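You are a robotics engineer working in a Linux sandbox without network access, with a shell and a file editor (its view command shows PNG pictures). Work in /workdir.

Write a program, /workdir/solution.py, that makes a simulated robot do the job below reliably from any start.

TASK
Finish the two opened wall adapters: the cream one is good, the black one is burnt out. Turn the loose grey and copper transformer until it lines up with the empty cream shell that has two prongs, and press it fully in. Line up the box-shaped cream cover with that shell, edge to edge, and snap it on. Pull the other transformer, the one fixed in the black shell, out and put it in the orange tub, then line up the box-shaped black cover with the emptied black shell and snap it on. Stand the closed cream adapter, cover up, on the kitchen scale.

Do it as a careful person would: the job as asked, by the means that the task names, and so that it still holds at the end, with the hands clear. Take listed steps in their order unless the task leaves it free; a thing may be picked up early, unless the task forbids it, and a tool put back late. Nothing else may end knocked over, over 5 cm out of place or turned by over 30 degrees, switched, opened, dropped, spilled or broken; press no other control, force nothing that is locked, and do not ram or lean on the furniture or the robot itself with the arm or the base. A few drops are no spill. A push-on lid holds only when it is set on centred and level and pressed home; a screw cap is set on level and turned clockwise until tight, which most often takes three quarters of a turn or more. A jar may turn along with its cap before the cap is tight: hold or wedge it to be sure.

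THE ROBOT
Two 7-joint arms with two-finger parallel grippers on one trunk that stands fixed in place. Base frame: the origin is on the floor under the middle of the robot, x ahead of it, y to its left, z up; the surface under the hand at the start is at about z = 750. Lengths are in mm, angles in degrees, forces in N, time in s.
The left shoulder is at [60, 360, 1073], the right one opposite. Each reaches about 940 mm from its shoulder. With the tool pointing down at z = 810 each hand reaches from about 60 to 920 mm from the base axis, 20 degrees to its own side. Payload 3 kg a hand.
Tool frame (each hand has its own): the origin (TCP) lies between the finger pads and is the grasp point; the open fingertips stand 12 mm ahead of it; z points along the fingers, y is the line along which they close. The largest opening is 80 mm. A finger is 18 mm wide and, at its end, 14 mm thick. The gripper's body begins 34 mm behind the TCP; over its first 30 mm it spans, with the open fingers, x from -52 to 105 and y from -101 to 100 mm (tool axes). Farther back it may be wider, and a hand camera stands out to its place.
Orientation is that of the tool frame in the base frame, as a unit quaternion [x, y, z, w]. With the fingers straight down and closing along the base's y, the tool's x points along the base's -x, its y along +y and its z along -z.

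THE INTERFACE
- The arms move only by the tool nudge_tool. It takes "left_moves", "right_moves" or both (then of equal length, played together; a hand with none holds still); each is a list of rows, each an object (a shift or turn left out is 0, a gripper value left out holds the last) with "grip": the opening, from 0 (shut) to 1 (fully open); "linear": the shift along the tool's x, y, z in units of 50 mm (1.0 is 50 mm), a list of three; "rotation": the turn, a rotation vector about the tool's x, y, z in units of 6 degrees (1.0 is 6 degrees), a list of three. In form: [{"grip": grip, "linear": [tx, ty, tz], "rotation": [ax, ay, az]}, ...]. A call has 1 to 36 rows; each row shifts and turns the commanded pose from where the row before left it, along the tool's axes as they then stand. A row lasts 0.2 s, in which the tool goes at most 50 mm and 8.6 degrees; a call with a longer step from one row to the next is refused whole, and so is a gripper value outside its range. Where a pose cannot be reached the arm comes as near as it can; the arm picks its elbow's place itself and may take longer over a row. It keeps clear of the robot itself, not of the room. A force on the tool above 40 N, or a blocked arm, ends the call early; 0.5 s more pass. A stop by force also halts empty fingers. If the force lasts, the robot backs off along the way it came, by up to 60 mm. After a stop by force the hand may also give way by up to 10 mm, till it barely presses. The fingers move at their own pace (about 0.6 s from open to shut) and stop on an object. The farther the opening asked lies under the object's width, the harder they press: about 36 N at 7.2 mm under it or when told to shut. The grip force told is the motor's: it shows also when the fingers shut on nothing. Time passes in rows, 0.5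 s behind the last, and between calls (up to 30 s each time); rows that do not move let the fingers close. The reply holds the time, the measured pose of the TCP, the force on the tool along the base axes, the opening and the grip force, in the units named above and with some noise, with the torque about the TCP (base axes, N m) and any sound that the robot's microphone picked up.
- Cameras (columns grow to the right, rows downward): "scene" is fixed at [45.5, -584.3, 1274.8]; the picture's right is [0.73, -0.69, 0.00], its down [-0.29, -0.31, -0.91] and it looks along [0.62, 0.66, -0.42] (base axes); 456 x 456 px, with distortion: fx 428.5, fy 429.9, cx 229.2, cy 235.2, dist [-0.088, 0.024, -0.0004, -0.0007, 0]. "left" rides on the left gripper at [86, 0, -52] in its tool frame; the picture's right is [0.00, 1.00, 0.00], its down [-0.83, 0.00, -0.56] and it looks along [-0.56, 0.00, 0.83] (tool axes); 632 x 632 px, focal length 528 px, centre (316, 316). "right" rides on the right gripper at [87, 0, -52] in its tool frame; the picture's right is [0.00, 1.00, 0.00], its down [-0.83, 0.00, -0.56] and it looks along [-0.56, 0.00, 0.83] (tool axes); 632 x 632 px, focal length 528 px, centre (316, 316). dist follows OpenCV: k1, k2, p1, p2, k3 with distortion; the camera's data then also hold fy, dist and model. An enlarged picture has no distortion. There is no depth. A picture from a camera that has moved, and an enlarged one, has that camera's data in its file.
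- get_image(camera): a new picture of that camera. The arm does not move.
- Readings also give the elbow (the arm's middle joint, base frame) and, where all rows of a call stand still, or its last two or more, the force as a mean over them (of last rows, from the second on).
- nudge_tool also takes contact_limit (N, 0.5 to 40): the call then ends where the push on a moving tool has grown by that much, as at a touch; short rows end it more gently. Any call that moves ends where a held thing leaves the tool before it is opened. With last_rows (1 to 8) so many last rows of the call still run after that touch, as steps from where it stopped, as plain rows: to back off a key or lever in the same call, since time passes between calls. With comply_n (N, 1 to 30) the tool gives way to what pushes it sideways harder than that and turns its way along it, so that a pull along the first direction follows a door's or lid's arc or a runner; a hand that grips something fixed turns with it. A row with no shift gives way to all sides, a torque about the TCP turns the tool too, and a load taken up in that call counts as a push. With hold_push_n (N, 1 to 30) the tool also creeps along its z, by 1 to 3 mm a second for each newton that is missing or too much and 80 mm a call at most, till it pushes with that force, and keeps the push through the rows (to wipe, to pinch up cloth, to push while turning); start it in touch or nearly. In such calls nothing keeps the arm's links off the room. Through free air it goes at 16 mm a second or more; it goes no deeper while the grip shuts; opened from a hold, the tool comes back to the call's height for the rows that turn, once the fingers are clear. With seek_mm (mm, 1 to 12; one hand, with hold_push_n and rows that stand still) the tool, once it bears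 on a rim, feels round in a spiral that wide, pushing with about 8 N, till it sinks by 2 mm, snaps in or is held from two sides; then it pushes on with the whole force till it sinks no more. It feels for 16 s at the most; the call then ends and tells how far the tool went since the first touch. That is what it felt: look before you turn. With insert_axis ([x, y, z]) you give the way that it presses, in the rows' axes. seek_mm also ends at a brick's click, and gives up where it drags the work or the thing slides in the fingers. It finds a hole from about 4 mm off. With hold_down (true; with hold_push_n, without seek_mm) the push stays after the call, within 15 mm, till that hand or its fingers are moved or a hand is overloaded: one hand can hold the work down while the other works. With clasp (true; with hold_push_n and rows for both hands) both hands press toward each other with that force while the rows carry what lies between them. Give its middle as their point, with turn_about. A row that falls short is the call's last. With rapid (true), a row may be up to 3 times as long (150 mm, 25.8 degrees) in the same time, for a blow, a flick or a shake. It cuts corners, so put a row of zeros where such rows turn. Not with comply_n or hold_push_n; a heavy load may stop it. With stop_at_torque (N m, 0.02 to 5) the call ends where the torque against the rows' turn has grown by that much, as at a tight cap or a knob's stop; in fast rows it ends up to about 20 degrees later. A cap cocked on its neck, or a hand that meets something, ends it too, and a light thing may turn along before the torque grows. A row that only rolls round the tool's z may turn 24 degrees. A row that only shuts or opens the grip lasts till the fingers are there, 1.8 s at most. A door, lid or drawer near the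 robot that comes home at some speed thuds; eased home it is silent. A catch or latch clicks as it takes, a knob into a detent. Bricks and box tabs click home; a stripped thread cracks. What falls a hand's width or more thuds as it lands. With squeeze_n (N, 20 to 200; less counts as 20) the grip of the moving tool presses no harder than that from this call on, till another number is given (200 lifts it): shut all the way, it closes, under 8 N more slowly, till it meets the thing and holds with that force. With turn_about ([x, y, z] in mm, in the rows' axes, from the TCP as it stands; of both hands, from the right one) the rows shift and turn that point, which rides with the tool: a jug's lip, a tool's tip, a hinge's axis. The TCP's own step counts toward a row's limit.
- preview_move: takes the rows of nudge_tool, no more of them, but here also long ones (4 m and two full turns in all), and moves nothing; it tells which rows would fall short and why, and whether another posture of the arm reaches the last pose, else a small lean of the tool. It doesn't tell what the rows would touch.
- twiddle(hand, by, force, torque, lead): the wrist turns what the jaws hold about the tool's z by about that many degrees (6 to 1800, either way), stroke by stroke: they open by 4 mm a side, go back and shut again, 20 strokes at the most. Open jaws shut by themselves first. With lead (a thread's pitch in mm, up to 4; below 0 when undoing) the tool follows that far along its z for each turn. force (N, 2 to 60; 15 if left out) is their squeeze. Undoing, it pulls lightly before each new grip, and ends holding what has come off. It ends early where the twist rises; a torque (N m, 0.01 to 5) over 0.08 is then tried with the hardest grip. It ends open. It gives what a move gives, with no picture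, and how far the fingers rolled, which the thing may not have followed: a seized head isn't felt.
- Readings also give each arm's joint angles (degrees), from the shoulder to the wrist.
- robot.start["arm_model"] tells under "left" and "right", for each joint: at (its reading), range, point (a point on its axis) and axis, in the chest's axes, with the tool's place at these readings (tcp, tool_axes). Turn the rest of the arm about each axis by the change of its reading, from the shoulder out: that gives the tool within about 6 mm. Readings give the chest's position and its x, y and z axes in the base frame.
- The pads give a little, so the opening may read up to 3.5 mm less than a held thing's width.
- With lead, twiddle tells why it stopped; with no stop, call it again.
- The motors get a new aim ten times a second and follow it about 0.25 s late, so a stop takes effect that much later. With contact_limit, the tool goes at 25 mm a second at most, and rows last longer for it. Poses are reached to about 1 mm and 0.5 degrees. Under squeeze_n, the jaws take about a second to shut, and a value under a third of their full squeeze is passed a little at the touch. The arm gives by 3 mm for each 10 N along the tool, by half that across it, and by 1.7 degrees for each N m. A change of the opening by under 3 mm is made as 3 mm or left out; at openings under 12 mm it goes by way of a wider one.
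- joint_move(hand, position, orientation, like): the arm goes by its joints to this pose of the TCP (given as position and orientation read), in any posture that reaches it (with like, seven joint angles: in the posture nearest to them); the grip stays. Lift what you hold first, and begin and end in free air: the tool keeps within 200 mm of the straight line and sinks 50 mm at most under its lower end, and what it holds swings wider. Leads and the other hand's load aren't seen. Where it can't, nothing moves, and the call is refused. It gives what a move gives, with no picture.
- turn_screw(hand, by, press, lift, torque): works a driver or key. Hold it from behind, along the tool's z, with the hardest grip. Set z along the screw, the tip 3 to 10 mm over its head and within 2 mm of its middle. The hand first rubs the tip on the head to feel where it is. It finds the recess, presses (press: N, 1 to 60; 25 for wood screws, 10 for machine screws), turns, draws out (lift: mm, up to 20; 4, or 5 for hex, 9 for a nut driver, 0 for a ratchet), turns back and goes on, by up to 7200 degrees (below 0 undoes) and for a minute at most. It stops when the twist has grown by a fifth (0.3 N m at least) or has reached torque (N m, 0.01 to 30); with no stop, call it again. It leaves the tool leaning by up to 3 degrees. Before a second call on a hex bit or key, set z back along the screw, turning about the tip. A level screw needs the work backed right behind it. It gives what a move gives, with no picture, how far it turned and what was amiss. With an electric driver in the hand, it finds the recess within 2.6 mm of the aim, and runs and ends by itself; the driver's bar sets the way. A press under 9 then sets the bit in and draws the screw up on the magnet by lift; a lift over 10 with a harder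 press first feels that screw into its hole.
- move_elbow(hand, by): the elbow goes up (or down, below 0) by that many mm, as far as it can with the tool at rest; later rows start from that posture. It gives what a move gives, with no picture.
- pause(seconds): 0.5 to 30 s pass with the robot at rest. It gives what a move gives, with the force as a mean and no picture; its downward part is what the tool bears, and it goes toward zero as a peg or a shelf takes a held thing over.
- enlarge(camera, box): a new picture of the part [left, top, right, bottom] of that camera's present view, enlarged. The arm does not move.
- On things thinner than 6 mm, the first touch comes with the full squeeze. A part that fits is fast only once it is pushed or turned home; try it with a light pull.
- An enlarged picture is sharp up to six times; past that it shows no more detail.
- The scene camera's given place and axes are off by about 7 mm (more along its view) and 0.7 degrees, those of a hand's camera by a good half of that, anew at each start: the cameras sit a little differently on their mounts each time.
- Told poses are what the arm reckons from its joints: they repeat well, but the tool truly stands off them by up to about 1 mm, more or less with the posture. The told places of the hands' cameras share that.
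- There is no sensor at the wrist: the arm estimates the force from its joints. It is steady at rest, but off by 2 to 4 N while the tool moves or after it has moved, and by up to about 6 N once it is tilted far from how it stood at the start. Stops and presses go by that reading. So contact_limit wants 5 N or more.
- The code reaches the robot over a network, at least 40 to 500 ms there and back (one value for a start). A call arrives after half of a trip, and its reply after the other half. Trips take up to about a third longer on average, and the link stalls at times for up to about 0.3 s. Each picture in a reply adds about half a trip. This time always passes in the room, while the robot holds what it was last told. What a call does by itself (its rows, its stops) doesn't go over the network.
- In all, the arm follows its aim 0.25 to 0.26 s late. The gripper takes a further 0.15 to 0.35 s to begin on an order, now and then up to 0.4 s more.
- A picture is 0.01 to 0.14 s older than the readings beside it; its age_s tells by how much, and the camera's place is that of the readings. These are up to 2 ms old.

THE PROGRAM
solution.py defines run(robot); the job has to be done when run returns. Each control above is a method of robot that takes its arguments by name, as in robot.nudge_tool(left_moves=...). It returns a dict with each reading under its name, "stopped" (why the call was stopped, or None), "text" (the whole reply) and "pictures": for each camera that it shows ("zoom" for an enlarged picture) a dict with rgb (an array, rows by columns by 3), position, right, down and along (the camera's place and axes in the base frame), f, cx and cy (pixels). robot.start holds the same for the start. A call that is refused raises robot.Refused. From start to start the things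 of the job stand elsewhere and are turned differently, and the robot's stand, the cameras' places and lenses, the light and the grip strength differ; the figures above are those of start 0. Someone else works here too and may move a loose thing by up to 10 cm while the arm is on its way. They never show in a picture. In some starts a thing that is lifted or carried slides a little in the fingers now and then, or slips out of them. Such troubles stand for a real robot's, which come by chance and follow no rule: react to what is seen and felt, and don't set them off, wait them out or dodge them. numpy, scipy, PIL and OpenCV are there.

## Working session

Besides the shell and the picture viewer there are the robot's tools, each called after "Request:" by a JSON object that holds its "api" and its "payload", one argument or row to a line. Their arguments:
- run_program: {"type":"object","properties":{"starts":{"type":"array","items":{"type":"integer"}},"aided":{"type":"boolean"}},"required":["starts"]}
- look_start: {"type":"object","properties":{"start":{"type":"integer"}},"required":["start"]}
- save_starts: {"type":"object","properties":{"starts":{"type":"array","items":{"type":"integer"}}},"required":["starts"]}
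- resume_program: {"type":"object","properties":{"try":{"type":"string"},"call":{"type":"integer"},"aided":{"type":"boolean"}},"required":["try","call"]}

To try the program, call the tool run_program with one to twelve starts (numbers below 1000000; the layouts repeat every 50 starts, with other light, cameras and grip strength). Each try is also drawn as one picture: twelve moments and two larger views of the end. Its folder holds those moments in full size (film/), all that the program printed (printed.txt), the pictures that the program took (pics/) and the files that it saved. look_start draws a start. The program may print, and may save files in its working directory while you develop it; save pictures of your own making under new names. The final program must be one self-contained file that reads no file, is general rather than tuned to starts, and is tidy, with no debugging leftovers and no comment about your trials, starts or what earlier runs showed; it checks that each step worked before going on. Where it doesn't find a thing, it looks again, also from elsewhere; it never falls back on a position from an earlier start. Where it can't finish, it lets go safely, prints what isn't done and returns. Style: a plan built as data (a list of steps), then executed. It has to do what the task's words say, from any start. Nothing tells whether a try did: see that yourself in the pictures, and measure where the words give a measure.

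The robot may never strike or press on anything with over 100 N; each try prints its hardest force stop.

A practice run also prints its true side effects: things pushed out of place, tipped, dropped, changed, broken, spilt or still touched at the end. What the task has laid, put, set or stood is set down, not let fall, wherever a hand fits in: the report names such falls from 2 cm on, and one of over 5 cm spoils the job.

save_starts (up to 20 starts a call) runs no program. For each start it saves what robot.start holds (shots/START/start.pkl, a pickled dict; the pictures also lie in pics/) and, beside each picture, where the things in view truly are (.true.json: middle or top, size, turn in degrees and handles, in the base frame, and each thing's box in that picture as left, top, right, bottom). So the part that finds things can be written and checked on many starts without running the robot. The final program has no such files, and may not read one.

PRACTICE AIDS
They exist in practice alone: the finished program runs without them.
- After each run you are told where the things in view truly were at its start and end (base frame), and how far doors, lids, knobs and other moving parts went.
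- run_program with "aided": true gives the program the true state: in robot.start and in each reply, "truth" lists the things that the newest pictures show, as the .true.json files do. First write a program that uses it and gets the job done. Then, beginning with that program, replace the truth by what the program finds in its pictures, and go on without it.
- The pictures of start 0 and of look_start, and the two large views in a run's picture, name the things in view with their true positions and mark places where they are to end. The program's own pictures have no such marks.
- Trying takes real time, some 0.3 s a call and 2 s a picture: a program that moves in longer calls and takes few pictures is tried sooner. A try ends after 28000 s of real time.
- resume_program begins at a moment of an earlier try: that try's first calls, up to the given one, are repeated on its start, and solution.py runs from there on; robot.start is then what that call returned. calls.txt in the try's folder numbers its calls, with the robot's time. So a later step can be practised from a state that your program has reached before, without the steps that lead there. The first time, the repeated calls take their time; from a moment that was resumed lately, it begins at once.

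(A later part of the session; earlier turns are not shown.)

```bash
cd /workdir; wc -l src/*; cat src/a_geometry.py src/b_shapes.py
```

```text
   90 src/a_geometry.py
  213 src/b_shapes.py
  319 src/c_vision.py
  139 src/d_arms.py
  186 src/e_bench.py
  404 src/f_worker.py
  266 src/g_job.py
   86 src/z_dev.py
 1703 total
"""Finish two opened wall adapters with a two-armed robot.

The job is the list PLAN at the end of this file. Things are found by fitting solid models to
the hand cameras' pictures, and every grasp and every set-down begins with a fresh look.
Lengths are in mm, angles in degrees, forces in N. Poses are 4 x 4 matrices in the base frame.
"""
import functools
import itertools
from dataclasses import dataclass, field

import cv2
import numpy as np
from scipy.optimize import least_squares, linear_sum_assignment
from scipy.spatial import ConvexHull
from scipy.spatial.transform import Rotation

TABLE = 750.0


class Trouble(Exception):
    """An action did not work out; it may be tried again."""


# ---------------------------------------------------------------------------------------- poses

def shift(x=0.0, y=0.0, z=0.0):
    pose = np.eye(4)
    pose[:3, 3] = x, y, z
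    return pose


def turn(x=0.0, y=0.0, z=0.0):
    """The pose of a rotation vector."""
    pose = np.eye(4)
    pose[:3, :3] = cv2.Rodrigues(np.radians([x, y, z]).astype(float))[0]
    return pose


def twist(values):
    return shift(*values[:3]) @ turn(*values[3:])


def about(point, motion):
    """A motion in the base's axes, centred on a point."""
    return shift(*point) @ motion @ shift(*np.negative(point))


def invert(pose):
    return np.linalg.inv(pose)


def transform(pose, points):
    return points @ pose[:3, :3].T + pose[:3, 3]


def rotation_vector(pose):
    return Rotation.from_matrix(pose[:3, :3]).as_rotvec(degrees=True)


def heading(pose):
    """The turn about the vertical, read from the pose's y axis."""
    return np.degrees(np.arctan2(-pose[0, 1], pose[1, 1]))


def lean(pose):
    return np.degrees(np.arccos(np.clip(pose[2, 2], -1, 1)))


def apart(a, b):
    """The distance and the angle between two poses."""
    return np.linalg.norm(a[:3, 3] - b[:3, 3]), np.linalg.norm(rotation_vector(invert(a) @ b))


def within(a, b, distance, angle):
    d, t = apart(a, b)
    return d <= distance and t <= angle


def levelling(up):
    """The shortest turn that makes a roughly upward direction vertical."""
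    axis = np.cross(up, (0, 0, 1))
    sine = np.linalg.norm(axis) + 1e-12
    return turn(*axis / sine * np.degrees(np.arctan2(sine, up[2])))


def pointing_down(yaw=0.0, tilt=0.0):
    """Fingers down. At yaw 0 the camera is on the robot's side; a positive tilt raises it."""
    return turn(z=yaw) @ turn(y=180 + tilt)


# --------------------------------------------------------------------------------------- shapes

MAT = (56, 47, 40)
CREAM = (205, 175, 138)
BLACK = (35, 32, 29)


class Solid:
    """A convex piece of one colour, perhaps with another one cut out of it as a cavity.

    The edges of traced pieces are looked for in pictures.
    """

    def __init__(self, corners, colour, traced=True, cavity=None):
        self.corners = np.array(corners, float)
        self.colour = np.array(colour, float)
        self.traced, self.cavity = traced, cavity
        self.hull = ConvexHull(self.corners)
        self.planes = np.unique(self.hull.equations.round(5), axis=0)

    def moved(self, pose, traced):
        cavity = self.cavity and self.cavity.moved(pose, traced)
        return Solid(transform(pose, self.corners), self.colour, self.traced and traced, cavity)

    def crossing(self, start, rays):
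        """How far along each ray the piece begins and ends, and its normals there."""
        normals = self.planes[:, :3]
        slope = rays @ normals.T + 1e-12
        reach = -(normals @ start + self.planes[:, 3]) / slope
        entries, exits = np.where(slope < 0, reach, -np.inf), np.where(slope > 0, reach, np.inf)
        return entries.max(1), exits.min(1), normals[entries.argmax(1)], normals[exits.argmin(1)]

    def surface(self, start, rays):
        """How far along each ray the surface lies (infinite at a miss), its normal and its colour."""
        entry, end, normal, _ = self.crossing(start, rays)
        colour = np.tile(self.colour, (len(rays), 1))
        if self.cavity:
            mouth, wall, _, outward = self.cavity.crossing(start, rays)
            inside = (mouth <= entry) & (entry < wall)
            entry[inside], normal[inside], colour[inside] = wall[inside], -outward[inside], self.cavity.colour
        return np.where((entry > 0) & (entry < end), entry, np.inf), normal, colour

    def edge_pieces(self, length):
        """Short pieces of the edges: middle, half length as a vector, the two faces' normals."""
        normals = self.hull.equations[:, :3]
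        for face, (vertices, neighbours) in enumerate(zip(self.hull.simplices, self.hull.neighbors)):
            for k, other in enumerate(neighbours):
                a, b = self.corners[np.delete(vertices, k)]
                size = np.linalg.norm(b - a)
                if other > face and size > 1.3 and normals[face] @ normals[other] < 0.9999:
                    count = int(np.ceil(size / length))
                    for i in range(count):
                        yield (a + (b - a) * (i + 0.5) / count, (b - a) / count / 2,
                               normals[face], normals[other])


class Shape:
    """A thing's model. Its origin is the middle of its underside; it is gripped along its x.

    It looks much the same after a half turn about the point (0, pivot). A shiny one mirrors the room.
    """

    def __init__(self, solids, piece=5.0, pivot=0.0, shiny=False):
        self.solids, self.pivot, self.shiny = solids, pivot, shiny
        self.corners = np.vstack([s.corners for s in solids])
        self.low, self.high = self.corners.min(0), self.corners.max(0)
        self.middle = np.array([0, 0, self.high[2] / 2])
        traced = [s for solid in solids for s in (solid, solid.cavity) if s and s.traced]
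        self.edges = np.array([edge for solid in traced for edge in solid.edge_pieces(piece)])

    def joined(self, other, pose, traced=True):
        """This shape with another one fixed to it at a pose in this one's frame."""
        return Shape(self.solids + [solid.moved(pose, traced) for solid in other.solids], pivot=other.pivot)

    def rests(self):
        """Its poses at the origin when it lies on each of its sides; first upright, then on its two ends."""
        rests = []
        for side in (turn(), turn(x=90), turn(x=-90), turn(y=90), turn(y=-90), turn(x=180)):
            centred = side @ shift(*-self.middle)
            planes = ConvexHull(transform(centred, self.corners)).equations
            floor = planes[(planes[:, 3] / np.minimum(planes[:, 2], -1e-6)).argmin()]
            rests.append(shift(z=-floor[3]) @ levelling(-floor[:3]) @ centred)
        return rests

    def side_down(self, pose):
        """The index of the rest that is nearest to a pose."""
        return int(np.argmax([rest[2, :3] @ pose[2, :3] for rest in self.rests]))


def box(x, y, z, colour, **options):
    return Solid(list(itertools.product(x, y, z)), colour, **options)


def rounded(levels, colour, centre=(0, 0), **options):
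    """A piece with rounded corners; each level is (z, half width, half length, corner radius)."""
    arc = np.radians([0, 30, 60, 90])
    return Solid([(centre[0] + sx * (hx - r + r * np.cos(a)), centre[1] + sy * (hy - r + r * np.sin(a)), z)
                  for z, hx, hy, r in levels for a in arc for sx in (-1, 1) for sy in (-1, 1)],
                 colour, **options)


def patch(hx, hy, r, z, colour, **options):
    """A mark on a level face."""
    return rounded([(z - 0.2, hx, hy, r), (z, hx, hy, r)], colour, **options)


def wire(a, b, z, colour):
    return Solid([(x + dx, y + dy, h) for x, y in (a, b) for dx in (-0.6, 0.6) for dy in (-0.6, 0.6)
                  for h in (z, z + 1.2)], colour, traced=False)


def transformer_shape():
    flange, red = (200, 170, 132), (135, 48, 35)
    return Shape([
        box((-10.6, 10.6), (-23.1, 23.1), (0, 37.9), (90, 77, 66)),
        box((-22.1, 22.1), (-16.2, 16.2), (31.8, 33), flange),
        box((-22, 22), (-16, 16), (5, 6.2), (130, 105, 80), traced=False),
        box((-21.7, 21.7), (-15.7, 15.7), (4.9, 5), flange),
        rounded([(z, 20.5, 14.5, 6) for z in (6.2, 31.8)], (205, 115, 62), traced=False),
        box((-18.8, 18.8), (23.3, 24.8), (5, 29.8), (125, 84, 44)),
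        Solid([(8.5 + 4.6 * np.cos(a), y, 19.5 + 4.6 * np.sin(a)) for a in np.arange(8) * np.pi / 4
               for y in (24.8, 33.3)], (42, 52, 82), traced=False),
        wire((-18, 11.5), (-13, 4.5), 33, red), wire((-13, 0), (-18, -11.5), 33, red),
        wire((18, 11.5), (13, 0), 33, (165, 120, 40)), wire((13, -4.5), (18, -11.5), 33, (50, 52, 72))])


def shell_shape(colour, inside, rim_shows):
    prongs = [box((-47, -30), (y - 0.8, y + 0.8), (8, 14.2), (128, 112, 95)) for y in (5.65, 18.35)]
    cavity = rounded([(z, 28.5, 38.5, 3.5) for z in (3, 21.6)], inside, traced=rim_shows)
    return Shape([
        rounded([(0, 29, 39, 3.3), (2.3, 31, 41, 5.3), (21.5, 31, 41, 5.3)], colour, cavity=cavity),
        box((-3.5, 3.5), (40, 47), (8, 15), colour, traced=False), *prongs])


def cover_shape(colour, label, ink, pivot):
    lines = [box((-17.8, 17.8), (y - h, y + h), (30, 30.1), ink)
             for y, h in ((-4.37, 1.95), (-13.16, 1.55), (-22, 1.7))]
    cavity = rounded([(-0.1, 28.8, 38.8, 3.5), (27.5, 27, 37, 3.5)], 0.8 * np.array(colour), traced=False)
    return Shape([
        rounded([(0, 31, 41, 5.7), (26, 29.3, 39.4, 5.7), (29, 27.9, 38, 4.7), (30, 26, 36, 2.7)], colour, cavity=cavity),
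        box((-22.1, 22.1), (-29.2, 1), (29.9, 30.05), label), *lines], pivot=pivot)


def tub_shape():
    cavity = rounded([(4, 74, 91, 8), (65.1, 80, 97.2, 10)], (135, 62, 42), traced=False)
    return Shape([rounded([(0, 77, 94, 10), (61, 82.5, 100, 12)], (105, 48, 32), traced=False, cavity=cavity),
                  rounded([(z, 86, 103.3, 16) for z in (61, 65)], (150, 75, 50), cavity=cavity)], piece=14)


TRANSFORMER = transformer_shape()
CREAM_SHELL = shell_shape(CREAM, (150, 128, 100), rim_shows=False)
BLACK_SHELL = shell_shape(BLACK, (34, 30, 27), rim_shows=True)
CREAM_COVER = cover_shape(CREAM, (195, 168, 132), (150, 126, 98), pivot=0.0)
BLACK_COVER = cover_shape(BLACK, (50, 45, 41), (97, 86, 74), pivot=-13.2)
TUB = tub_shape()
SCALE = Shape([rounded([(0, 83, 108, 18), (16, 85, 110, 20), (18, 83.5, 108.5, 19)], (205, 188, 175)),
               patch(29, 13, 0.5, 18.05, (150, 145, 115), centre=(0, -86)),
               patch(9, 9, 8.9, 18.05, (80, 70, 64), centre=(55, -86))], piece=14, shiny=True)

TRANSFORMER_SEAT = shift(z=3)   # in a shell's frame
COVER_SEAT = shift(z=22)
TUB_FLOOR = 4.0
SCALE_PAN = shift(0, 18, 18)

OPEN_CREAM_ADAPTER = CREAM_SHELL.joined(TRANSFORMER, TRANSFORMER_SEAT, traced=False)
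OPEN_BLACK_ADAPTER = BLACK_SHELL.joined(TRANSFORMER, TRANSFORMER_SEAT)
CREAM_ADAPTER = CREAM_SHELL.joined(CREAM_COVER, COVER_SEAT)
BLACK_ADAPTER = BLACK_SHELL.joined(BLACK_COVER, COVER_SEAT)


def gripper_boxes(opening):
    """The gripper as boxes in the tool frame, (x range, y range, z range) each; fingers first."""
    gap = opening / 2
    finger = [((-9, 9), (gap, gap + 14), (-6, 12)), ((-10, 10), (gap + 2, gap + 24), (-23, -5)),
              ((-10, 10), (gap + 10, gap + 28), (-35, -21))]
    fingers = [(x, (s * y[0], s * y[1]), z) for s in (-1, 1) for x, y, z in finger]
    return fingers + [((-19, 19), (-101, 101), (-60, -34)), ((-27, 27), (-101, 101), (-92, -60)),
                      ((-31, 31), (-90, 90), (-108, -92)), ((-44, 44), (-44, 44), (-250, -108)),
                      ((-52, -30), (-16, 16), (-85, -45)), ((30, 85), (-6, 6), (-92, -66)),
                      ((76, 108), (-13, 13), (-80, -48))]


def box_frame(ranges):
    """Points along the edges of a box."""
    lines = [np.linspace(a, b, int(abs(b - a) / 7) + 2) for a, b in ranges]
    return np.vstack([list(itertools.product(*[lines[k] if k == along else ranges[k] for k in range(3)]))
                      for along in range(3)])


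@functools.cache
def gripper_frame(opening):
    return np.vstack([box_frame(ranges) for ranges in gripper_boxes(opening)])


def cast(origin, rays, placed):
    """Follow rays into placed shapes: the depth, colour and index of what each ray meets."""
    depth = np.full(len(rays), np.inf)
    colour = np.tile(np.array(MAT, float), (len(rays), 1))
    owner = np.full(len(rays), -1)
    for index, (shape, pose) in enumerate(placed):
        start, local = transform(invert(pose), origin), rays @ pose[:3, :3]
        to_middle = (shape.low + shape.high) / 2 - start
        miss = np.linalg.norm(np.cross(local, to_middle), axis=1) / np.linalg.norm(local, axis=1)
        near = np.flatnonzero(miss < np.linalg.norm(shape.high - shape.low) / 2)
        for solid in shape.solids if len(near) else ():
            reach, normal, tint = solid.surface(start, local[near])
            hit = reach < depth[near]
            depth[near[hit]], owner[near[hit]] = reach[hit], index
            colour[near[hit]] = tint[hit] * (0.58 + 0.42 * normal[hit] @ pose[2, :3])[:, None]
    return depth, colour, owner
```

```bash
cd /workdir; cat src/c_vision.py
```

```text
# --------------------------------------------------------------------------------------- vision

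# A freedom of a pose is a shift and a turn in the base's axes.
ALL_FREEDOMS = np.eye(6)
ON_TABLE = ALL_FREEDOMS[[0, 1, 5]]
LEVEL = ALL_FREEDOMS[[0, 1, 2, 5]]
HUE = 2.5


def told_camera(picture):
    pose = np.eye(4)
    pose[:3] = np.column_stack([picture[key] for key in ("right", "down", "along", "position")])
    return pose


class View:
    """One picture of a hand camera."""

    def __init__(self, picture, tool, opening, mount):
        self.rgb = np.asarray(picture["rgb"], np.float32)
        self.focal = picture["f"]
        self.centre = np.array([picture["cx"], picture["cy"]]) - 0.5
        self.told, self.tool, self.opening = told_camera(picture), tool, opening
        self.remount(mount)

    def remount(self, mount):
        """Apply the correction of the camera's told place, and mark what the fingers hide."""
        self.camera = self.told @ mount
        self.origin = self.camera[:3, 3]
        self.open_view = np.ones(self.rgb.shape[:2], np.float32)
        for ranges in gripper_boxes(self.opening)[:6]:
            corners = transform(self.tool, np.array(list(itertools.product(*ranges)), float))
            cv2.fillConvexPoly(self.open_view, cv2.convexHull(self.project(corners).astype(np.int32)), 0)

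    def project(self, points, camera=None):
        camera = self.camera if camera is None else camera
        local = (points - camera[:3, 3]) @ camera[:3, :3]
        return self.centre + self.focal * local[..., :2] / np.maximum(local[..., 2:], 1.0)

    def rays(self, pixels):
        """Rays scaled so that a distance along them is the depth in the picture."""
        return np.column_stack([(pixels - self.centre) / self.focal, np.ones(len(pixels))]) @ self.camera[:3, :3].T

    def depth(self, points):
        return (points - self.origin) @ self.camera[:3, 2]

    def sample(self, pixels, image=None):
        image = self.rgb if image is None else image
        grid = np.clip(pixels, -9, 9999).astype(np.float32).reshape(pixels.shape[0], -1, 2)
        values = cv2.remap(image, grid, None, cv2.INTER_LINEAR)
        return values.reshape(pixels.shape[:-1] + image.shape[2:])

    def sees(self, pixels):
        return self.sample(pixels, self.open_view) > 0.99

    def draw(self, pixels, shape, pose, others):
        """What some pixels should show of a placed shape and its surroundings.

        Gives their depth and colour, which of them lie on the shape, and which show a background that
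        cannot be foretold: a shiny thing, or the room beyond the table.
        """
        rays = self.rays(pixels.reshape(-1, 2))
        depth, colour, owner = cast(self.origin, rays, [(shape, pose), *others])
        shiny = [index for index, (other, _) in enumerate(others, 1) if other.shiny]
        unknown = np.isin(owner, shiny) | ((owner < 0) & (rays[:, 2] > -0.25))
        colour[unknown] = MAT
        return [part.reshape(pixels.shape[:-1] + part.shape[1:]) for part in (depth, colour, owner == 0, unknown)]

    def plan_view(self, xs, ys, z, cell, others):
        """The level plane at height z seen from above (rows along y), and where nothing hides it."""
        unhidden = cv2.erode(self.open_view, np.ones((21, 21)))
        for shape, pose in others:
            corners = transform(pose, shape.corners)
            if self.depth(corners).min() > 20:
                outline = cv2.convexHull(self.project(corners).astype(np.int32))
                cv2.fillConvexPoly(unhidden, outline, 0)
                cv2.polylines(unhidden, [outline], True, 0, 15)
        pixels = self.project(np.stack([*np.meshgrid(xs, ys), np.full((len(ys), len(xs)), z)], -1))
        blur = 0.4 * cell * self.focal / max(self.origin[2] - z, 80)
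        return self.sample(pixels, cv2.GaussianBlur(self.rgb, (0, 0), blur)), self.sample(pixels, unhidden) > 0.99

    def covered(self, z, cell):
        """Grid lines over the part of the plane at height z that the picture shows well."""
        rays = self.rays(np.array(list(itertools.product(np.linspace(0, self.rgb.shape[0], 5), repeat=2))))
        drop = self.origin[2] - z
        spots = self.origin[:2] + rays[:, :2] * (drop / np.maximum(-rays[:, 2:], 0.45))
        return [np.arange(a, b, cell) for a, b in zip(spots.min(0), spots.max(0))]


def stepped(pose, freedoms, values):
    return about(pose[:3, 3], twist(values @ freedoms)) @ pose


class Outline:
    """The edges that a placed shape should show, and the picture's contrast across each of them."""

    def __init__(self, view, shape, pose, others, reach):
        self.view, self.pose = view, pose
        middle, half, first, second = shape.edges.transpose(1, 0, 2)
        toward = transform(invert(pose), view.origin) - middle
        faces = np.stack([(first * toward).sum(1) > 0, (second * toward).sum(1) > 0])
        keep = (faces[0] != faces[1]) | (faces[0] & ((first * second).sum(1) < 0.3))
        middle, half = middle[keep], half[keep]
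        points = transform(pose, middle)
        pixels = view.project(points)
        along = view.project(transform(pose, middle + half)) - pixels
        length = np.linalg.norm(along, axis=1) + 1e-6
        across = along[:, ::-1] * [1, -1] / length[:, None]
        probes = np.stack([pixels + 0.7 * across, pixels - 0.7 * across])
        depth, colour, own, unknown = view.draw(probes, shape, pose, others)
        step = colour[0] - colour[1]
        contrast = np.linalg.norm(step, axis=1) / np.linalg.norm(colour.mean(0), axis=1)
        keep = ((depth.min(0) > view.depth(points) - 4) & own.any(0) & (contrast > 0.25)
                & (length > 1) & view.sees(pixels + along) & view.sees(pixels - along))
        self.points, self.pixels, self.across = middle[keep], pixels[keep], across[keep]
        self.length = 2 * np.linalg.norm(half[keep], axis=1)
        if keep.sum() < 8:
            raise Trouble("too little of the thing is in view")
        self.scale = view.focal / np.median(view.depth(points[keep]))
        span = int(max(reach * self.scale, 3)) + 3
        self.offsets = np.arange(-span, span + 1)
        grid = (self.pixels[:, None, None] + self.offsets[:, None, None] * self.across[:, None, None]
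                + np.linspace(-0.8, 0.8, 7)[:, None] * along[keep][:, None, None])
        unit = np.abs(step[keep]) / np.abs(step[keep]).sum(1, keepdims=True)
        profile = np.einsum("nsc,nc->ns", view.sample(grid).mean(2), unit).astype(np.float32)
        slope = np.gradient(cv2.GaussianBlur(profile, (7, 1), 0.9), axis=1)
        slope *= np.sign(np.where(unknown.any(0)[keep, None], slope, step[keep].sum(1, keepdims=True)))
        level = profile[:, span - 3:span + 4].mean(1, keepdims=True) + 10
        self.response = slope / level / (0.25 * contrast[keep][:, None])

    def misfit(self, pose, camera=None):
        """How far across its edge each point moves, in pixels, with another pose or camera."""
        return ((self.view.project(transform(pose, self.points), camera) - self.pixels) * self.across).sum(1)

    def best_on_grid(self, freedoms, ranges):
        """The pose, out of a grid along three freedoms, whose edges meet the most contrast."""
        moves = np.array([self.misfit(stepped(self.pose, freedoms, step)) for step in np.eye(3)])
        grid = np.array(list(itertools.product(*[np.linspace(-r, r, 15) for r in ranges])))
        width = 2 * int(0.5 * self.scale * ranges[0] / 7) + 1
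        support = cv2.dilate(np.tanh(2 * self.response).astype(np.float32), np.ones((1, width)))
        columns = np.clip(np.rint(grid @ moves).astype(int) - self.offsets[0], 0, len(self.offsets) - 1)
        total = support[np.arange(len(self.points)), columns] @ self.length / self.length.sum()
        total -= 0.02 * ((grid / ranges) ** 2).sum(1)
        return stepped(self.pose, freedoms, grid[total.argmax()])

    def peaks(self):
        """Where across each edge the picture has its step, and how far to trust that."""
        inner = self.response[:, 3:-3]
        column = (inner * (1 - 0.3 * (self.offsets[3:-3] / self.offsets[-4]) ** 2)).argmax(1) + 3
        a, b, c = (self.response[np.arange(len(column)), column + k] for k in (-1, 0, 1))
        is_peak = (b >= a) & (b >= c) & (b > 0.1)
        offset = self.offsets[column] + np.where(is_peak, 0.5 * (a - c) / np.minimum(a - 2 * b + c, -1e-6), 0)
        return offset, is_peak * np.tanh(2 * b) * self.length / self.length.max()

    def refined(self, freedoms):
        """The best fitting pose, and the share of the edges that it finds in the picture."""
        offset, trust = self.peaks()
        moves = np.array([self.misfit(stepped(self.pose, freedoms, 0.1 * s)) * 10 for s in np.eye(len(freedoms))]).T
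        step = np.zeros(len(freedoms))
        for softness in (3.0, 2.0, 1.2, 0.8, 0.8):
            weight = trust / (1 + ((moves @ step - offset) / softness) ** 2)
            step = np.linalg.solve(moves.T @ (weight[:, None] * moves) + 0.5 * np.eye(len(step)),
                                   moves.T @ (weight * offset))
        found = (np.abs(moves @ step - offset) < max(1.0, 0.5 * self.scale)) & (trust > 0)
        return stepped(self.pose, freedoms, step), self.length @ found / self.length.sum()


def fit(view, shape, pose, others, coarse=ON_TABLE, fine=ON_TABLE, ranges=(6.0, 6.0, 7.0)):
    """Draw a roughly known pose onto the picture's edges; gives it and the share of edges found."""
    size = np.abs(shape.corners[:, :2]).max()
    outline = Outline(view, shape, pose, others, ranges[0] + size * np.radians(ranges[2]))
    pose = outline.best_on_grid(coarse, np.array(ranges))
    for reach in (1.6, 1.0, 0.8):
        pose, share = Outline(view, shape, pose, others, reach).refined(fine)
    return pose, share


def tones(rgb):
    """Colours on a logarithmic scale, with their hue brought out."""
    logs = np.log(np.asarray(rgb, np.float32) + 12)
    grey = logs.mean(-1, keepdims=True)
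    return grey + HUE * (logs - grey)


def likeness(view, shape, pose, others):
    """How well the picture's colours follow the placed shape's (up to 1), and the share in view."""
    hull = cv2.convexHull(view.project(transform(pose, shape.corners)).astype(np.float32))
    pitch = max(np.sqrt(cv2.contourArea(hull) / 3000), 1.0)
    low, high = hull[:, 0].min(0) - 6 * pitch, hull[:, 0].max(0) + 6 * pitch
    pixels = np.stack(np.meshgrid(*[np.arange(a, b, pitch) for a, b in zip(low, high)]), -1)
    _, drawn, own, unknown = view.draw(pixels, shape, pose, others)
    seen = view.sees(pixels)
    near = (cv2.dilate(own.astype(np.uint8), np.ones((9, 9))) > 0) & seen
    near &= cv2.dilate(unknown.astype(np.uint8), np.ones((3, 3))) == 0
    if (own & near).sum() < 100:
        return 0.0, 0.0
    shown = view.sample(pixels, cv2.GaussianBlur(view.rgb, (0, 0), 0.4 * pitch))
    a, b = (tones(cv2.GaussianBlur(image.astype(np.float32), (0, 0), 0.7))[near] for image in (drawn, shown))
    a, b = a - a.mean(0), b - b.mean(0)
    gain = np.sqrt((b * b).sum() / (a * a).sum())
    match = (a * b).sum() / np.sqrt((a * a).sum() * (b * b).sum() + 1e-9)
    return match * min(1.0, 1.8 * gain, 2.2 / gain), (own & seen).sum() * pitch ** 2 / cv2.contourArea(hull)


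def candidates(view, shape, resting, others, count):
    """Poses at which a resting shape, shifted and turned on the table, resembles the picture."""
    corners = transform(resting, shape.corners)
    top = corners[:, 2].max() - 3
    cell = (np.linalg.norm(corners[:, :2], axis=1).max() + 3) / 24
    axis = np.arange(-48.5, 49) * cell / 2
    above = np.array([0, 0, 5000.0])
    spots = np.stack([*np.meshgrid(axis, axis), np.full((98, 98), top)], -1)
    drawn = cast(above, spots.reshape(-1, 3) - above, [(shape, resting)])[1].reshape(98, 98, 3).astype(np.float32)
    drawn = tones(cv2.GaussianBlur(cv2.resize(drawn, (49, 49), interpolation=cv2.INTER_AREA), (0, 0), 0.6))
    xs, ys = view.covered(top, cell)
    shown, seen = view.plan_view(xs, ys, top, cell, others)
    if seen.sum() < 400:
        return
    shown = tones(np.where(seen[..., None], shown, np.percentile(shown[seen], 35, axis=0)))
    disc = (np.hypot(*np.mgrid[-24:25, -24:25]) <= 24).astype(np.float32)
    mean = cv2.filter2D(shown, -1, disc / disc.sum())
    spread = np.sqrt((cv2.filter2D(shown * shown, -1, disc / disc.sum()) - mean * mean).sum(2) + 0.02)
    padded = cv2.copyMakeBorder(shown, 24, 24, 24, 24, cv2.BORDER_REFLECT_101)
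    yaws, scores = np.arange(0, 360, 10), []
    for yaw in yaws:
        pattern = cv2.warpAffine(drawn, cv2.getRotationMatrix2D((24, 24), -float(yaw), 1), (49, 49),
                                 borderMode=cv2.BORDER_REPLICATE)
        pattern = (pattern - pattern[disc > 0].mean(0)) * disc[..., None]
        scores.append(cv2.matchTemplate(padded, pattern / np.linalg.norm(pattern), cv2.TM_CCORR))
    best, which = np.max(scores, 0) * seen / spread / np.sqrt(disc.sum()), np.argmax(scores, 0)
    for _ in range(count):
        row, column = np.unravel_index(best.argmax(), best.shape)
        if best[row, column] < 0.25:
            return
        yield best[row, column], shift(xs[column], ys[row]) @ turn(z=yaws[which[row, column]]) @ resting
        cv2.circle(best, (int(column), int(row)), 14, 0, -1)


@dataclass
class Match:
    """A shape's fitted pose, how well it explains the picture (up to 1), and its share in view."""
    view: View
    pose: np.ndarray
    score: float = 0.0
    visible: float = 0.0


def examine(view, shape, pose, others, **options):
    try:
        pose, share = fit(view, shape, pose, others, **options)
    except Trouble:
        return Match(view, pose)
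    alike, visible = likeness(view, shape, pose, others)
    return Match(view, pose, 0.5 * (alike + share), visible)


def examine_both_ways(view, shape, pose, others, doubt=0.0, **options):
    """The better match of a pose and of its half turn; the half turn has to win by the doubt."""
    first = examine(view, shape, pose, others, **options)
    second = examine(view, shape, first.pose @ shift(y=2 * shape.pivot) @ turn(z=180), others, **options)
    return second if second.score > first.score + doubt else first


def explore(shape, match, others, kicks, good, coarse=ON_TABLE):
    """Improve a match until it is good, by fitting afresh after each of some motions about its middle."""
    for _ in range(3):
        start = match
        middle = transform(start.pose, shape.middle)
        for kick in kicks:
            if match.score > good:
                return match
            found = examine(match.view, shape, about(middle, twist(kick)) @ start.pose, others,
                            coarse=coarse, fine=ALL_FREEDOMS, ranges=(6.0, 6.0, 10.0))
            if found.score > match.score + 0.025:
                match = found
        if match is start:
            break
    return match


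def search(views, shape, resting, others, masked=True):
    """The likeliest matches of a resting shape anywhere in some pictures, the best one first.

    The height of each match is fitted too. Masked, the other things' places are left out.
    """
    leads = [(worth, view, pose) for view in views
             for worth, pose in candidates(view, shape, resting, others if masked else [], 3)]
    leads.sort(key=lambda lead: -lead[0])
    matches = []
    for _, view, pose in leads[:3 + len(views)]:
        match = examine_both_ways(view, shape, pose, others, fine=LEVEL)
        if masked:
            ray = match.pose[:3, 3] - view.origin
            match.pose = shift(*ray * (resting[2, 3] - match.pose[2, 3]) / ray[2]) @ match.pose
        match.score *= min(1.0, 0.3 + 0.8 * match.visible)
        matches.append(match)
    return sorted(matches, key=lambda match: -match.score)


def calibrated(views, shape, pose, others):
    """The camera's mount and the thing's pose that best suit several views, and the misfit in pixels."""
    fits = [fit(view, shape, pose, others, ranges=(10.0, 10.0, 7.0))[0] for view in views]
    fits = [fit(view, shape, rough, others, fine=ALL_FREEDOMS, ranges=(2.0, 2.0, 1.0))[0]
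            for view, rough in zip(views, fits)]
    outlines = [Outline(view, shape, own, others, 1.0) for view, own in zip(views, fits)]
    offsets, trust = (np.concatenate(part) for part in zip(*[outline.peaks() for outline in outlines]))

    def misfits(values):
        mount, moved = twist(values[:6]), stepped(pose, ON_TABLE, values[6:])
        return np.concatenate([outline.misfit(moved, outline.view.told @ mount) for outline in outlines]) - offsets

    def residuals(values):
        return np.concatenate([np.sqrt(trust) * misfits(values), values[:6] / [4, 4, 4, 0.5, 0.5, 0.5]])

    values = least_squares(residuals, np.zeros(9), loss="soft_l1").x
    values = least_squares(residuals, values, loss="cauchy", f_scale=0.8).x
    return twist(values[:6]), stepped(pose, ON_TABLE, values[6:]), np.median(np.abs(misfits(values))[trust > 0])
```

```bash
cd /workdir; cat src/d_arms.py src/e_bench.py
```

```text
# ----------------------------------------------------------------------------------------- arms

UPPER_ARM, FOREARM, WRIST, FLANGE = 327.0, 393.0, 88.0, 207.0


class Hand:
    """One arm: its latest readings, what it holds, what it can reach, and its straight moves."""

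    def __init__(self, arms, name, start):
        self.arms, self.name = arms, name
        self.side = 1 if name == "right" else -1
        self.shoulder = np.add(start["chest position"], start["arm_model"][name]["point"][0])
        self.rest = shift(400, -480 * self.side, 1050) @ pointing_down()
        self.mount = np.eye(4)
        self.load = None      # the thing held
        self.grasp = None
        self.hold = None      # the tool's pose in that thing's frame
        self.shunned = []     # poses that it has failed to get to
        self.read(start)
        self.lens = invert(self.pose) @ told_camera(start["pictures"][name])

    def read(self, reply):
        self.pose = shift(*reply[f"{self.name}_position"])
        self.pose[:3, :3] = Rotation.from_quat(reply[f"{self.name}_orientation"]).as_matrix()
        self.opening = reply[f"{self.name}_gripper_width"]
        self.force = np.array(reply[f"{self.name}_wrist_force"])
        if self.load:
            self.load.pose = self.pose @ invert(self.hold)

    def look(self):
        picture = self.arms.call("get_image", camera=self.name)["pictures"][self.name]
        return View(picture, self.pose, self.opening, self.mount)

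    def bearing(self, point):
        return np.degrees(np.arctan2(point[1] - self.shoulder[1], point[0] - self.shoulder[0]))

    def roll(self, pose):
        """How far the wrist is rolled at a pose."""
        return (self.side * (heading(pose) - self.bearing(pose[:3, 3])) + 135) % 360 - 135

    def facing(self, point, distance, roll, tilt):
        """The pose from which the camera looks straight at a point."""
        down = pointing_down(self.bearing(point) + self.side * roll, tilt)
        return shift(*point) @ down @ shift(*-self.lens[:3, 3] - distance * self.lens[:3, 2])

    def strain(self, pose):
        """How near a pose is to the arm's limits: 0 when it is easy, infinite when out of reach."""
        flange = pose[:3, 3] - FLANGE * pose[:3, 2] - self.shoulder
        along = flange @ pose[:3, 2]
        stretch = np.hypot(along, np.linalg.norm(flange - along * pose[:3, 2]) - WRIST)
        roll = abs(self.roll(pose) - 45) / 147
        if not 130 < stretch < 705 or roll > 1:
            return np.inf
        radius = np.hypot(*flange[:2])
        outward = np.arctan2(pose[:2, 2] @ flange[:2] / radius, -pose[2, 2])
        forearm = (np.arctan2(WRIST * np.sin(outward) - flange[2], radius - WRIST * np.cos(outward))
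                   + np.arccos((stretch ** 2 + FOREARM ** 2 - UPPER_ARM ** 2) / (2 * stretch * FOREARM)))
        if np.degrees(forearm + outward) > 104:   # the wrist bends back no farther
            return np.inf
        across = max(0.0, self.side * pose[1, 3] + 50) / 150
        failed = sum(within(pose, other, 80, 10) for other in self.shunned)
        return (max(0.0, stretch - 620) / 60) ** 2 + 2 * roll ** 6 + across ** 2 + 5 * failed

    def effort(self, goal):
        """A measure of the way from here to a pose."""
        return abs(self.roll(goal) - self.roll(self.pose)) / 120 + apart(self.pose, goal)[0] / 600

    def path(self, goal, pace):
        """Poses along the straight way to a goal, turning the way round that the wrist allows."""
        ends = self.pose, goal
        yaws = [self.bearing(pose[:3, 3]) + self.side * self.roll(pose) for pose in ends]
        leaning, last = (turn(z=-yaw) @ shift(*-pose[:3, 3]) @ pose for yaw, pose in zip(yaws, ends))
        bend = rotation_vector(invert(leaning) @ last)
        way, swing = goal[:3, 3] - self.pose[:3, 3], yaws[1] - yaws[0]
        count = int(max(np.linalg.norm(way) / pace, np.hypot(swing, np.linalg.norm(bend)) / 7.5)) + 1
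        return [shift(*self.pose[:3, 3] + f * way) @ turn(z=yaws[0] + f * swing) @ leaning @ turn(*f * bend)
                for f in np.linspace(0, 1, count + 1)]

    def command(self, rows, **options):
        reply = self.arms.call("nudge_tool", **{f"{self.name}_moves": rows}, **options)
        if self.load and self.opening < self.grasp.width - 12:
            thing, self.load = self.load, None
            thing.astray = True
            raise Trouble(f"the {thing.name} slipped out of the fingers")
        return reply

    def move(self, goal, pace=None, touch=None):
        """Go straight to a pose. Given a force, stop at such a touch; tells whether there was one."""
        options = {"contact_limit": touch} if touch else {}
        leaving = goal[2, 3] > self.pose[2, 3] + 20 and within(self.pose, goal, 100, 5)
        for _ in range(4):
            path = self.path(goal, pace or (20.0 if self.load else 40.0))
            rows = [{"linear": (step[:3, 3] / 50).tolist(), "rotation": (rotation_vector(step) / 6).tolist()}
                    for step in (invert(a) @ b for a, b in zip(path, path[1:]))]
            reply = self.command(rows[:36], **options)
            stop = reply["stopped"]
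            if stop and touch and "force" in stop:
                return True
            if stop and not leaving and "left the tool" not in stop:
                break
            if not stop and len(rows) <= 36:
                if "out of reach" in reply["text"] and not within(self.pose, goal, 6, 3):
                    break
                return False
        self.shunned.append(goal)
        raise Trouble(f"the {self.name} hand did not get where it was sent ({stop or 'out of reach'})")

    def set_opening(self, opening):
        """Move the fingers, and wait until they stand still."""
        for _ in range(4):
            before = self.opening
            self.command([{"grip": opening / 80}])
            if abs(self.opening - opening) < 1.5 or abs(self.opening - before) < 0.3:
                return


class Arms:
    """The robot's controls, with both hands and the sounds heard so far."""

    def __init__(self, robot):
        self.robot = robot
        self.sounds = ""
        self.right, self.left = self.hands = [Hand(self, name, robot.start) for name in ("right", "left")]

    def other(self, hand):
        return self.left if hand is self.right else self.right

    def call(self, control, **arguments):
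        try:
            reply = getattr(self.robot, control)(**arguments)
        except self.robot.Refused as refusal:
            raise Trouble(f"{control} was refused ({refusal})") from refusal
        self.sounds += "".join(line for line in reply["text"].splitlines() if line.startswith("heard"))
        if "left_position" in reply:
            for hand in self.hands:
                hand.read(reply)
        return reply


# ---------------------------------------------------------------------------------------- bench

@dataclass(eq=False)
class Grasp:
    hold: np.ndarray   # the tool's pose in the thing's frame
    width: float       # between the shut fingers
    opening: float     # on the way in and out


def from_above(height, width, opening):
    return [Grasp(shift(z=height) @ pointing_down(yaw, tilt), width, opening)
            for yaw in (90, -90) for tilt in (0, -15, 15, -30, 30)]


@functools.cache
def from_all_round(shape):
    """Grasps across each of a shape's axes, from every side."""
    points = np.array([edge[0] for solid in shape.solids for edge in solid.edge_pieces(3)])
    grasps = []
    for side in (turn(z=90), turn(z=-90), turn(x=90), turn(x=-90), turn(), turn(z=180)):
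        for angle in range(0, 360, 10):
            hold = shift(*shape.middle) @ side @ turn(y=angle)
            x, y, z = transform(invert(hold), points).T
            depth = min(0.0, z.min() + 18)
            between = y[(np.abs(x) < 10) & (z < depth + 12)]
            width = np.ptp(between) if len(between) else 0
            if 25 < width < 64:
                grasps.append(Grasp(hold @ shift(0, between.min() + width / 2, depth), width, width + 16))
    return grasps


@dataclass(eq=False)
class Thing:
    name: str
    shape: Shape
    enough: float              # the least score at which a match is believed
    upright_grasps: list = ()
    pose: np.ndarray = None
    home: np.ndarray = None    # its pose when it was first gripped
    astray: bool = False       # it has to be looked for before a hand goes near
    propped: bool = False      # it does not lie flat, so its height and lean are uncertain

    @property
    def loose(self):
        return bool(self.upright_grasps)

    @property
    def tipped(self):
        return lean(self.pose) > 12

    @property
    def grasps(self):
        return from_all_round(self.shape) if self.tipped else self.upright_grasps

    @property
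    def rest(self):
        """Its pose at the origin, lying flat on the side that is down."""
        return self.shape.rests[self.shape.side_down(self.pose)]


def new_thing(name):
    kinds = {
        "tub": (TUB, 0.62),
        "scale": (SCALE, 0.62),
        "loose transformer": (TRANSFORMER, 0.62, from_above(39, 44, 58)),
        "burnt transformer": (TRANSFORMER, 0.62, from_above(39, 44, 58)),
        "cream cover": (CREAM_COVER, 0.76, from_above(20, 59.5, 72)),
        "black cover": (BLACK_COVER, 0.58, from_above(20, 59.5, 72)),
        "cream shell": (CREAM_SHELL, 0.72, from_above(17, 62, 76)),
        "black shell": (BLACK_SHELL, 0.40, from_above(17, 62, 76)),
        "open cream adapter": (OPEN_CREAM_ADAPTER, 0.65, from_above(42, 44, 58)),
        "open black adapter": (OPEN_BLACK_ADAPTER, 0.60, from_above(42, 44, 58)),
        "cream adapter": (CREAM_ADAPTER, 0.65, from_above(36, 60, 72)),
        "black adapter": (BLACK_ADAPTER, 0.55, from_above(36, 60, 72))}
    return Thing(name, *kinds[name])


@dataclass
class Goal:
    """Where a thing may be set down: (cost, pose) pairs in a base thing's frame, or in the robot's.

    Until it is almost there, the thing is lowered beside its place by the lead-in.
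    """
    places: list
    base: Thing = None
    lead_in: tuple = (0.0, 0.0)

    def poses(self):
        frame = self.base.pose if self.base else np.eye(4)
        return [(cost, frame @ place) for cost, place in self.places]


CELL = 2.0
MAP_X, MAP_Y = np.arange(100, 1100, CELL), np.arange(-700, 700, CELL)
CLUTTER_HEIGHT = 32.0


def cells(points):
    """The (column, row) of the bench's maps under each point."""
    index = np.rint((points[:, :2] - [MAP_X[0], MAP_Y[0]]) / CELL).astype(np.int32)
    return np.clip(index, 0, [len(MAP_X) - 1, len(MAP_Y) - 1]).astype(np.int32)


def under(grid, points):
    columns, rows = cells(points).T
    return grid[rows, columns]


def widened(grid, margin):
    size = 2 * int(margin / CELL) + 1
    return cv2.dilate(grid, cv2.getStructuringElement(cv2.MORPH_ELLIPSE, (size, size)))


def depth_in(heights, points):
    """How far the deepest of some points lies under a height map; negative if all are over it."""
    return (under(heights, points) - points[:, 2]).max()


class Bench:
    """What is known to lie on the table: the job's things, and a map of the other clutter."""

    def __init__(self):
        self.things = {}
        self.clutter = np.zeros((len(MAP_Y), len(MAP_X)), np.uint8)
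        self.work_area = None

    def add(self, name, pose, instead_of=()):
        new = self.things[name] = new_thing(name)
        new.pose = pose
        for thing in instead_of:
            new.home = self.things.pop(thing.name).home

    def others(self, *things):
        return [(thing.shape, thing.pose) for thing in self.things.values() if thing not in things and not thing.astray]

    def note_clutter(self, view):
        """Mark the fine bright detail that none of the job's loose things explains."""
        fixed = [thing for thing in self.things.values() if not thing.loose]
        shown, seen = view.plan_view(MAP_X, MAP_Y, TABLE + 12, CELL, self.others(*fixed))
        seen = cv2.erode(seen.astype(np.uint8), np.ones((5, 5))) > 0
        detail = cv2.morphologyEx(np.log(shown + 15), cv2.MORPH_TOPHAT, np.ones((5, 5))).max(2)
        busy = cv2.GaussianBlur((detail > 0.2).astype(np.float32), (0, 0), 2.5) > 0.1
        self.clutter[seen] = busy[seen]

    def heights(self, *without):
        """The height map of the known things."""
        heights = np.full(self.clutter.shape, TABLE, np.float32)
        for shape, pose in self.others(*without):
            layer = np.zeros_like(heights)
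            for solid in sorted(shape.solids, key=lambda s: transform(pose, s.corners)[:, 2].max()):
                corners = transform(pose, solid.corners)
                cv2.fillConvexPoly(layer, cv2.convexHull(cells(corners)), corners[:, 2].max())
                hollow = transform(pose, solid.cavity.corners) if solid.cavity else corners
                if hollow[:, 2].max() > corners[:, 2].max():
                    cv2.fillConvexPoly(layer, cv2.convexHull(cells(hollow)), hollow[:, 2].min())
            heights = np.maximum(heights, layer)
        return heights

    def settled(self, thing, pose):
        """The pose in which a thing would lie flat on whatever is under it."""
        rest = thing.shape.rests[thing.shape.side_down(pose)]
        middle = transform(pose, thing.shape.middle)
        flat = about(middle, levelling(pose[:3, :3] @ rest[2, :3])) @ pose
        return shift(z=under(self.heights(thing), middle[None])[0] + rest[2, 3] - flat[2, 3]) @ flat

    def is_another(self, thing, pose):
        """Whether a match at this pose only repeats another loose thing."""
        middle, top = transform(pose, thing.shape.middle), transform(pose, thing.shape.corners)[:, 2].max()
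        return any(np.linalg.norm(middle[:2] - other.pose[:2, 3]) < 15
                   and top < transform(other.pose, other.shape.corners)[:, 2].max() + 7
                   for other in self.things.values() if other is not thing and other.loose and not other.astray)

    def room(self, thing):
        """How far each cell is from the nearest clutter or other thing."""
        free = (self.heights(thing) <= TABLE) & (self.clutter == 0)
        return cv2.distanceTransform(free.astype(np.uint8), cv2.DIST_L2, 5) * CELL

    def open_spots(self, thing):
        """Points of the work area where a thing has room at any turn: (cost, point), the best first."""
        points = np.array([(x, y, TABLE) for x in MAP_X[::15] for y in MAP_Y[::15]
                           if cv2.pointPolygonTest(self.work_area, (x, y), True) > -20])
        spare = under(self.room(thing), points) - np.linalg.norm(thing.shape.corners[:, :2], axis=1).max()
        costs = np.maximum(0, 50 - spare) / 25 + np.linalg.norm(points[:, :2] - thing.pose[:2, 3], axis=1) / 200
        return [(costs[i], points[i]) for i in costs.argsort() if spare[i] > 8]
```

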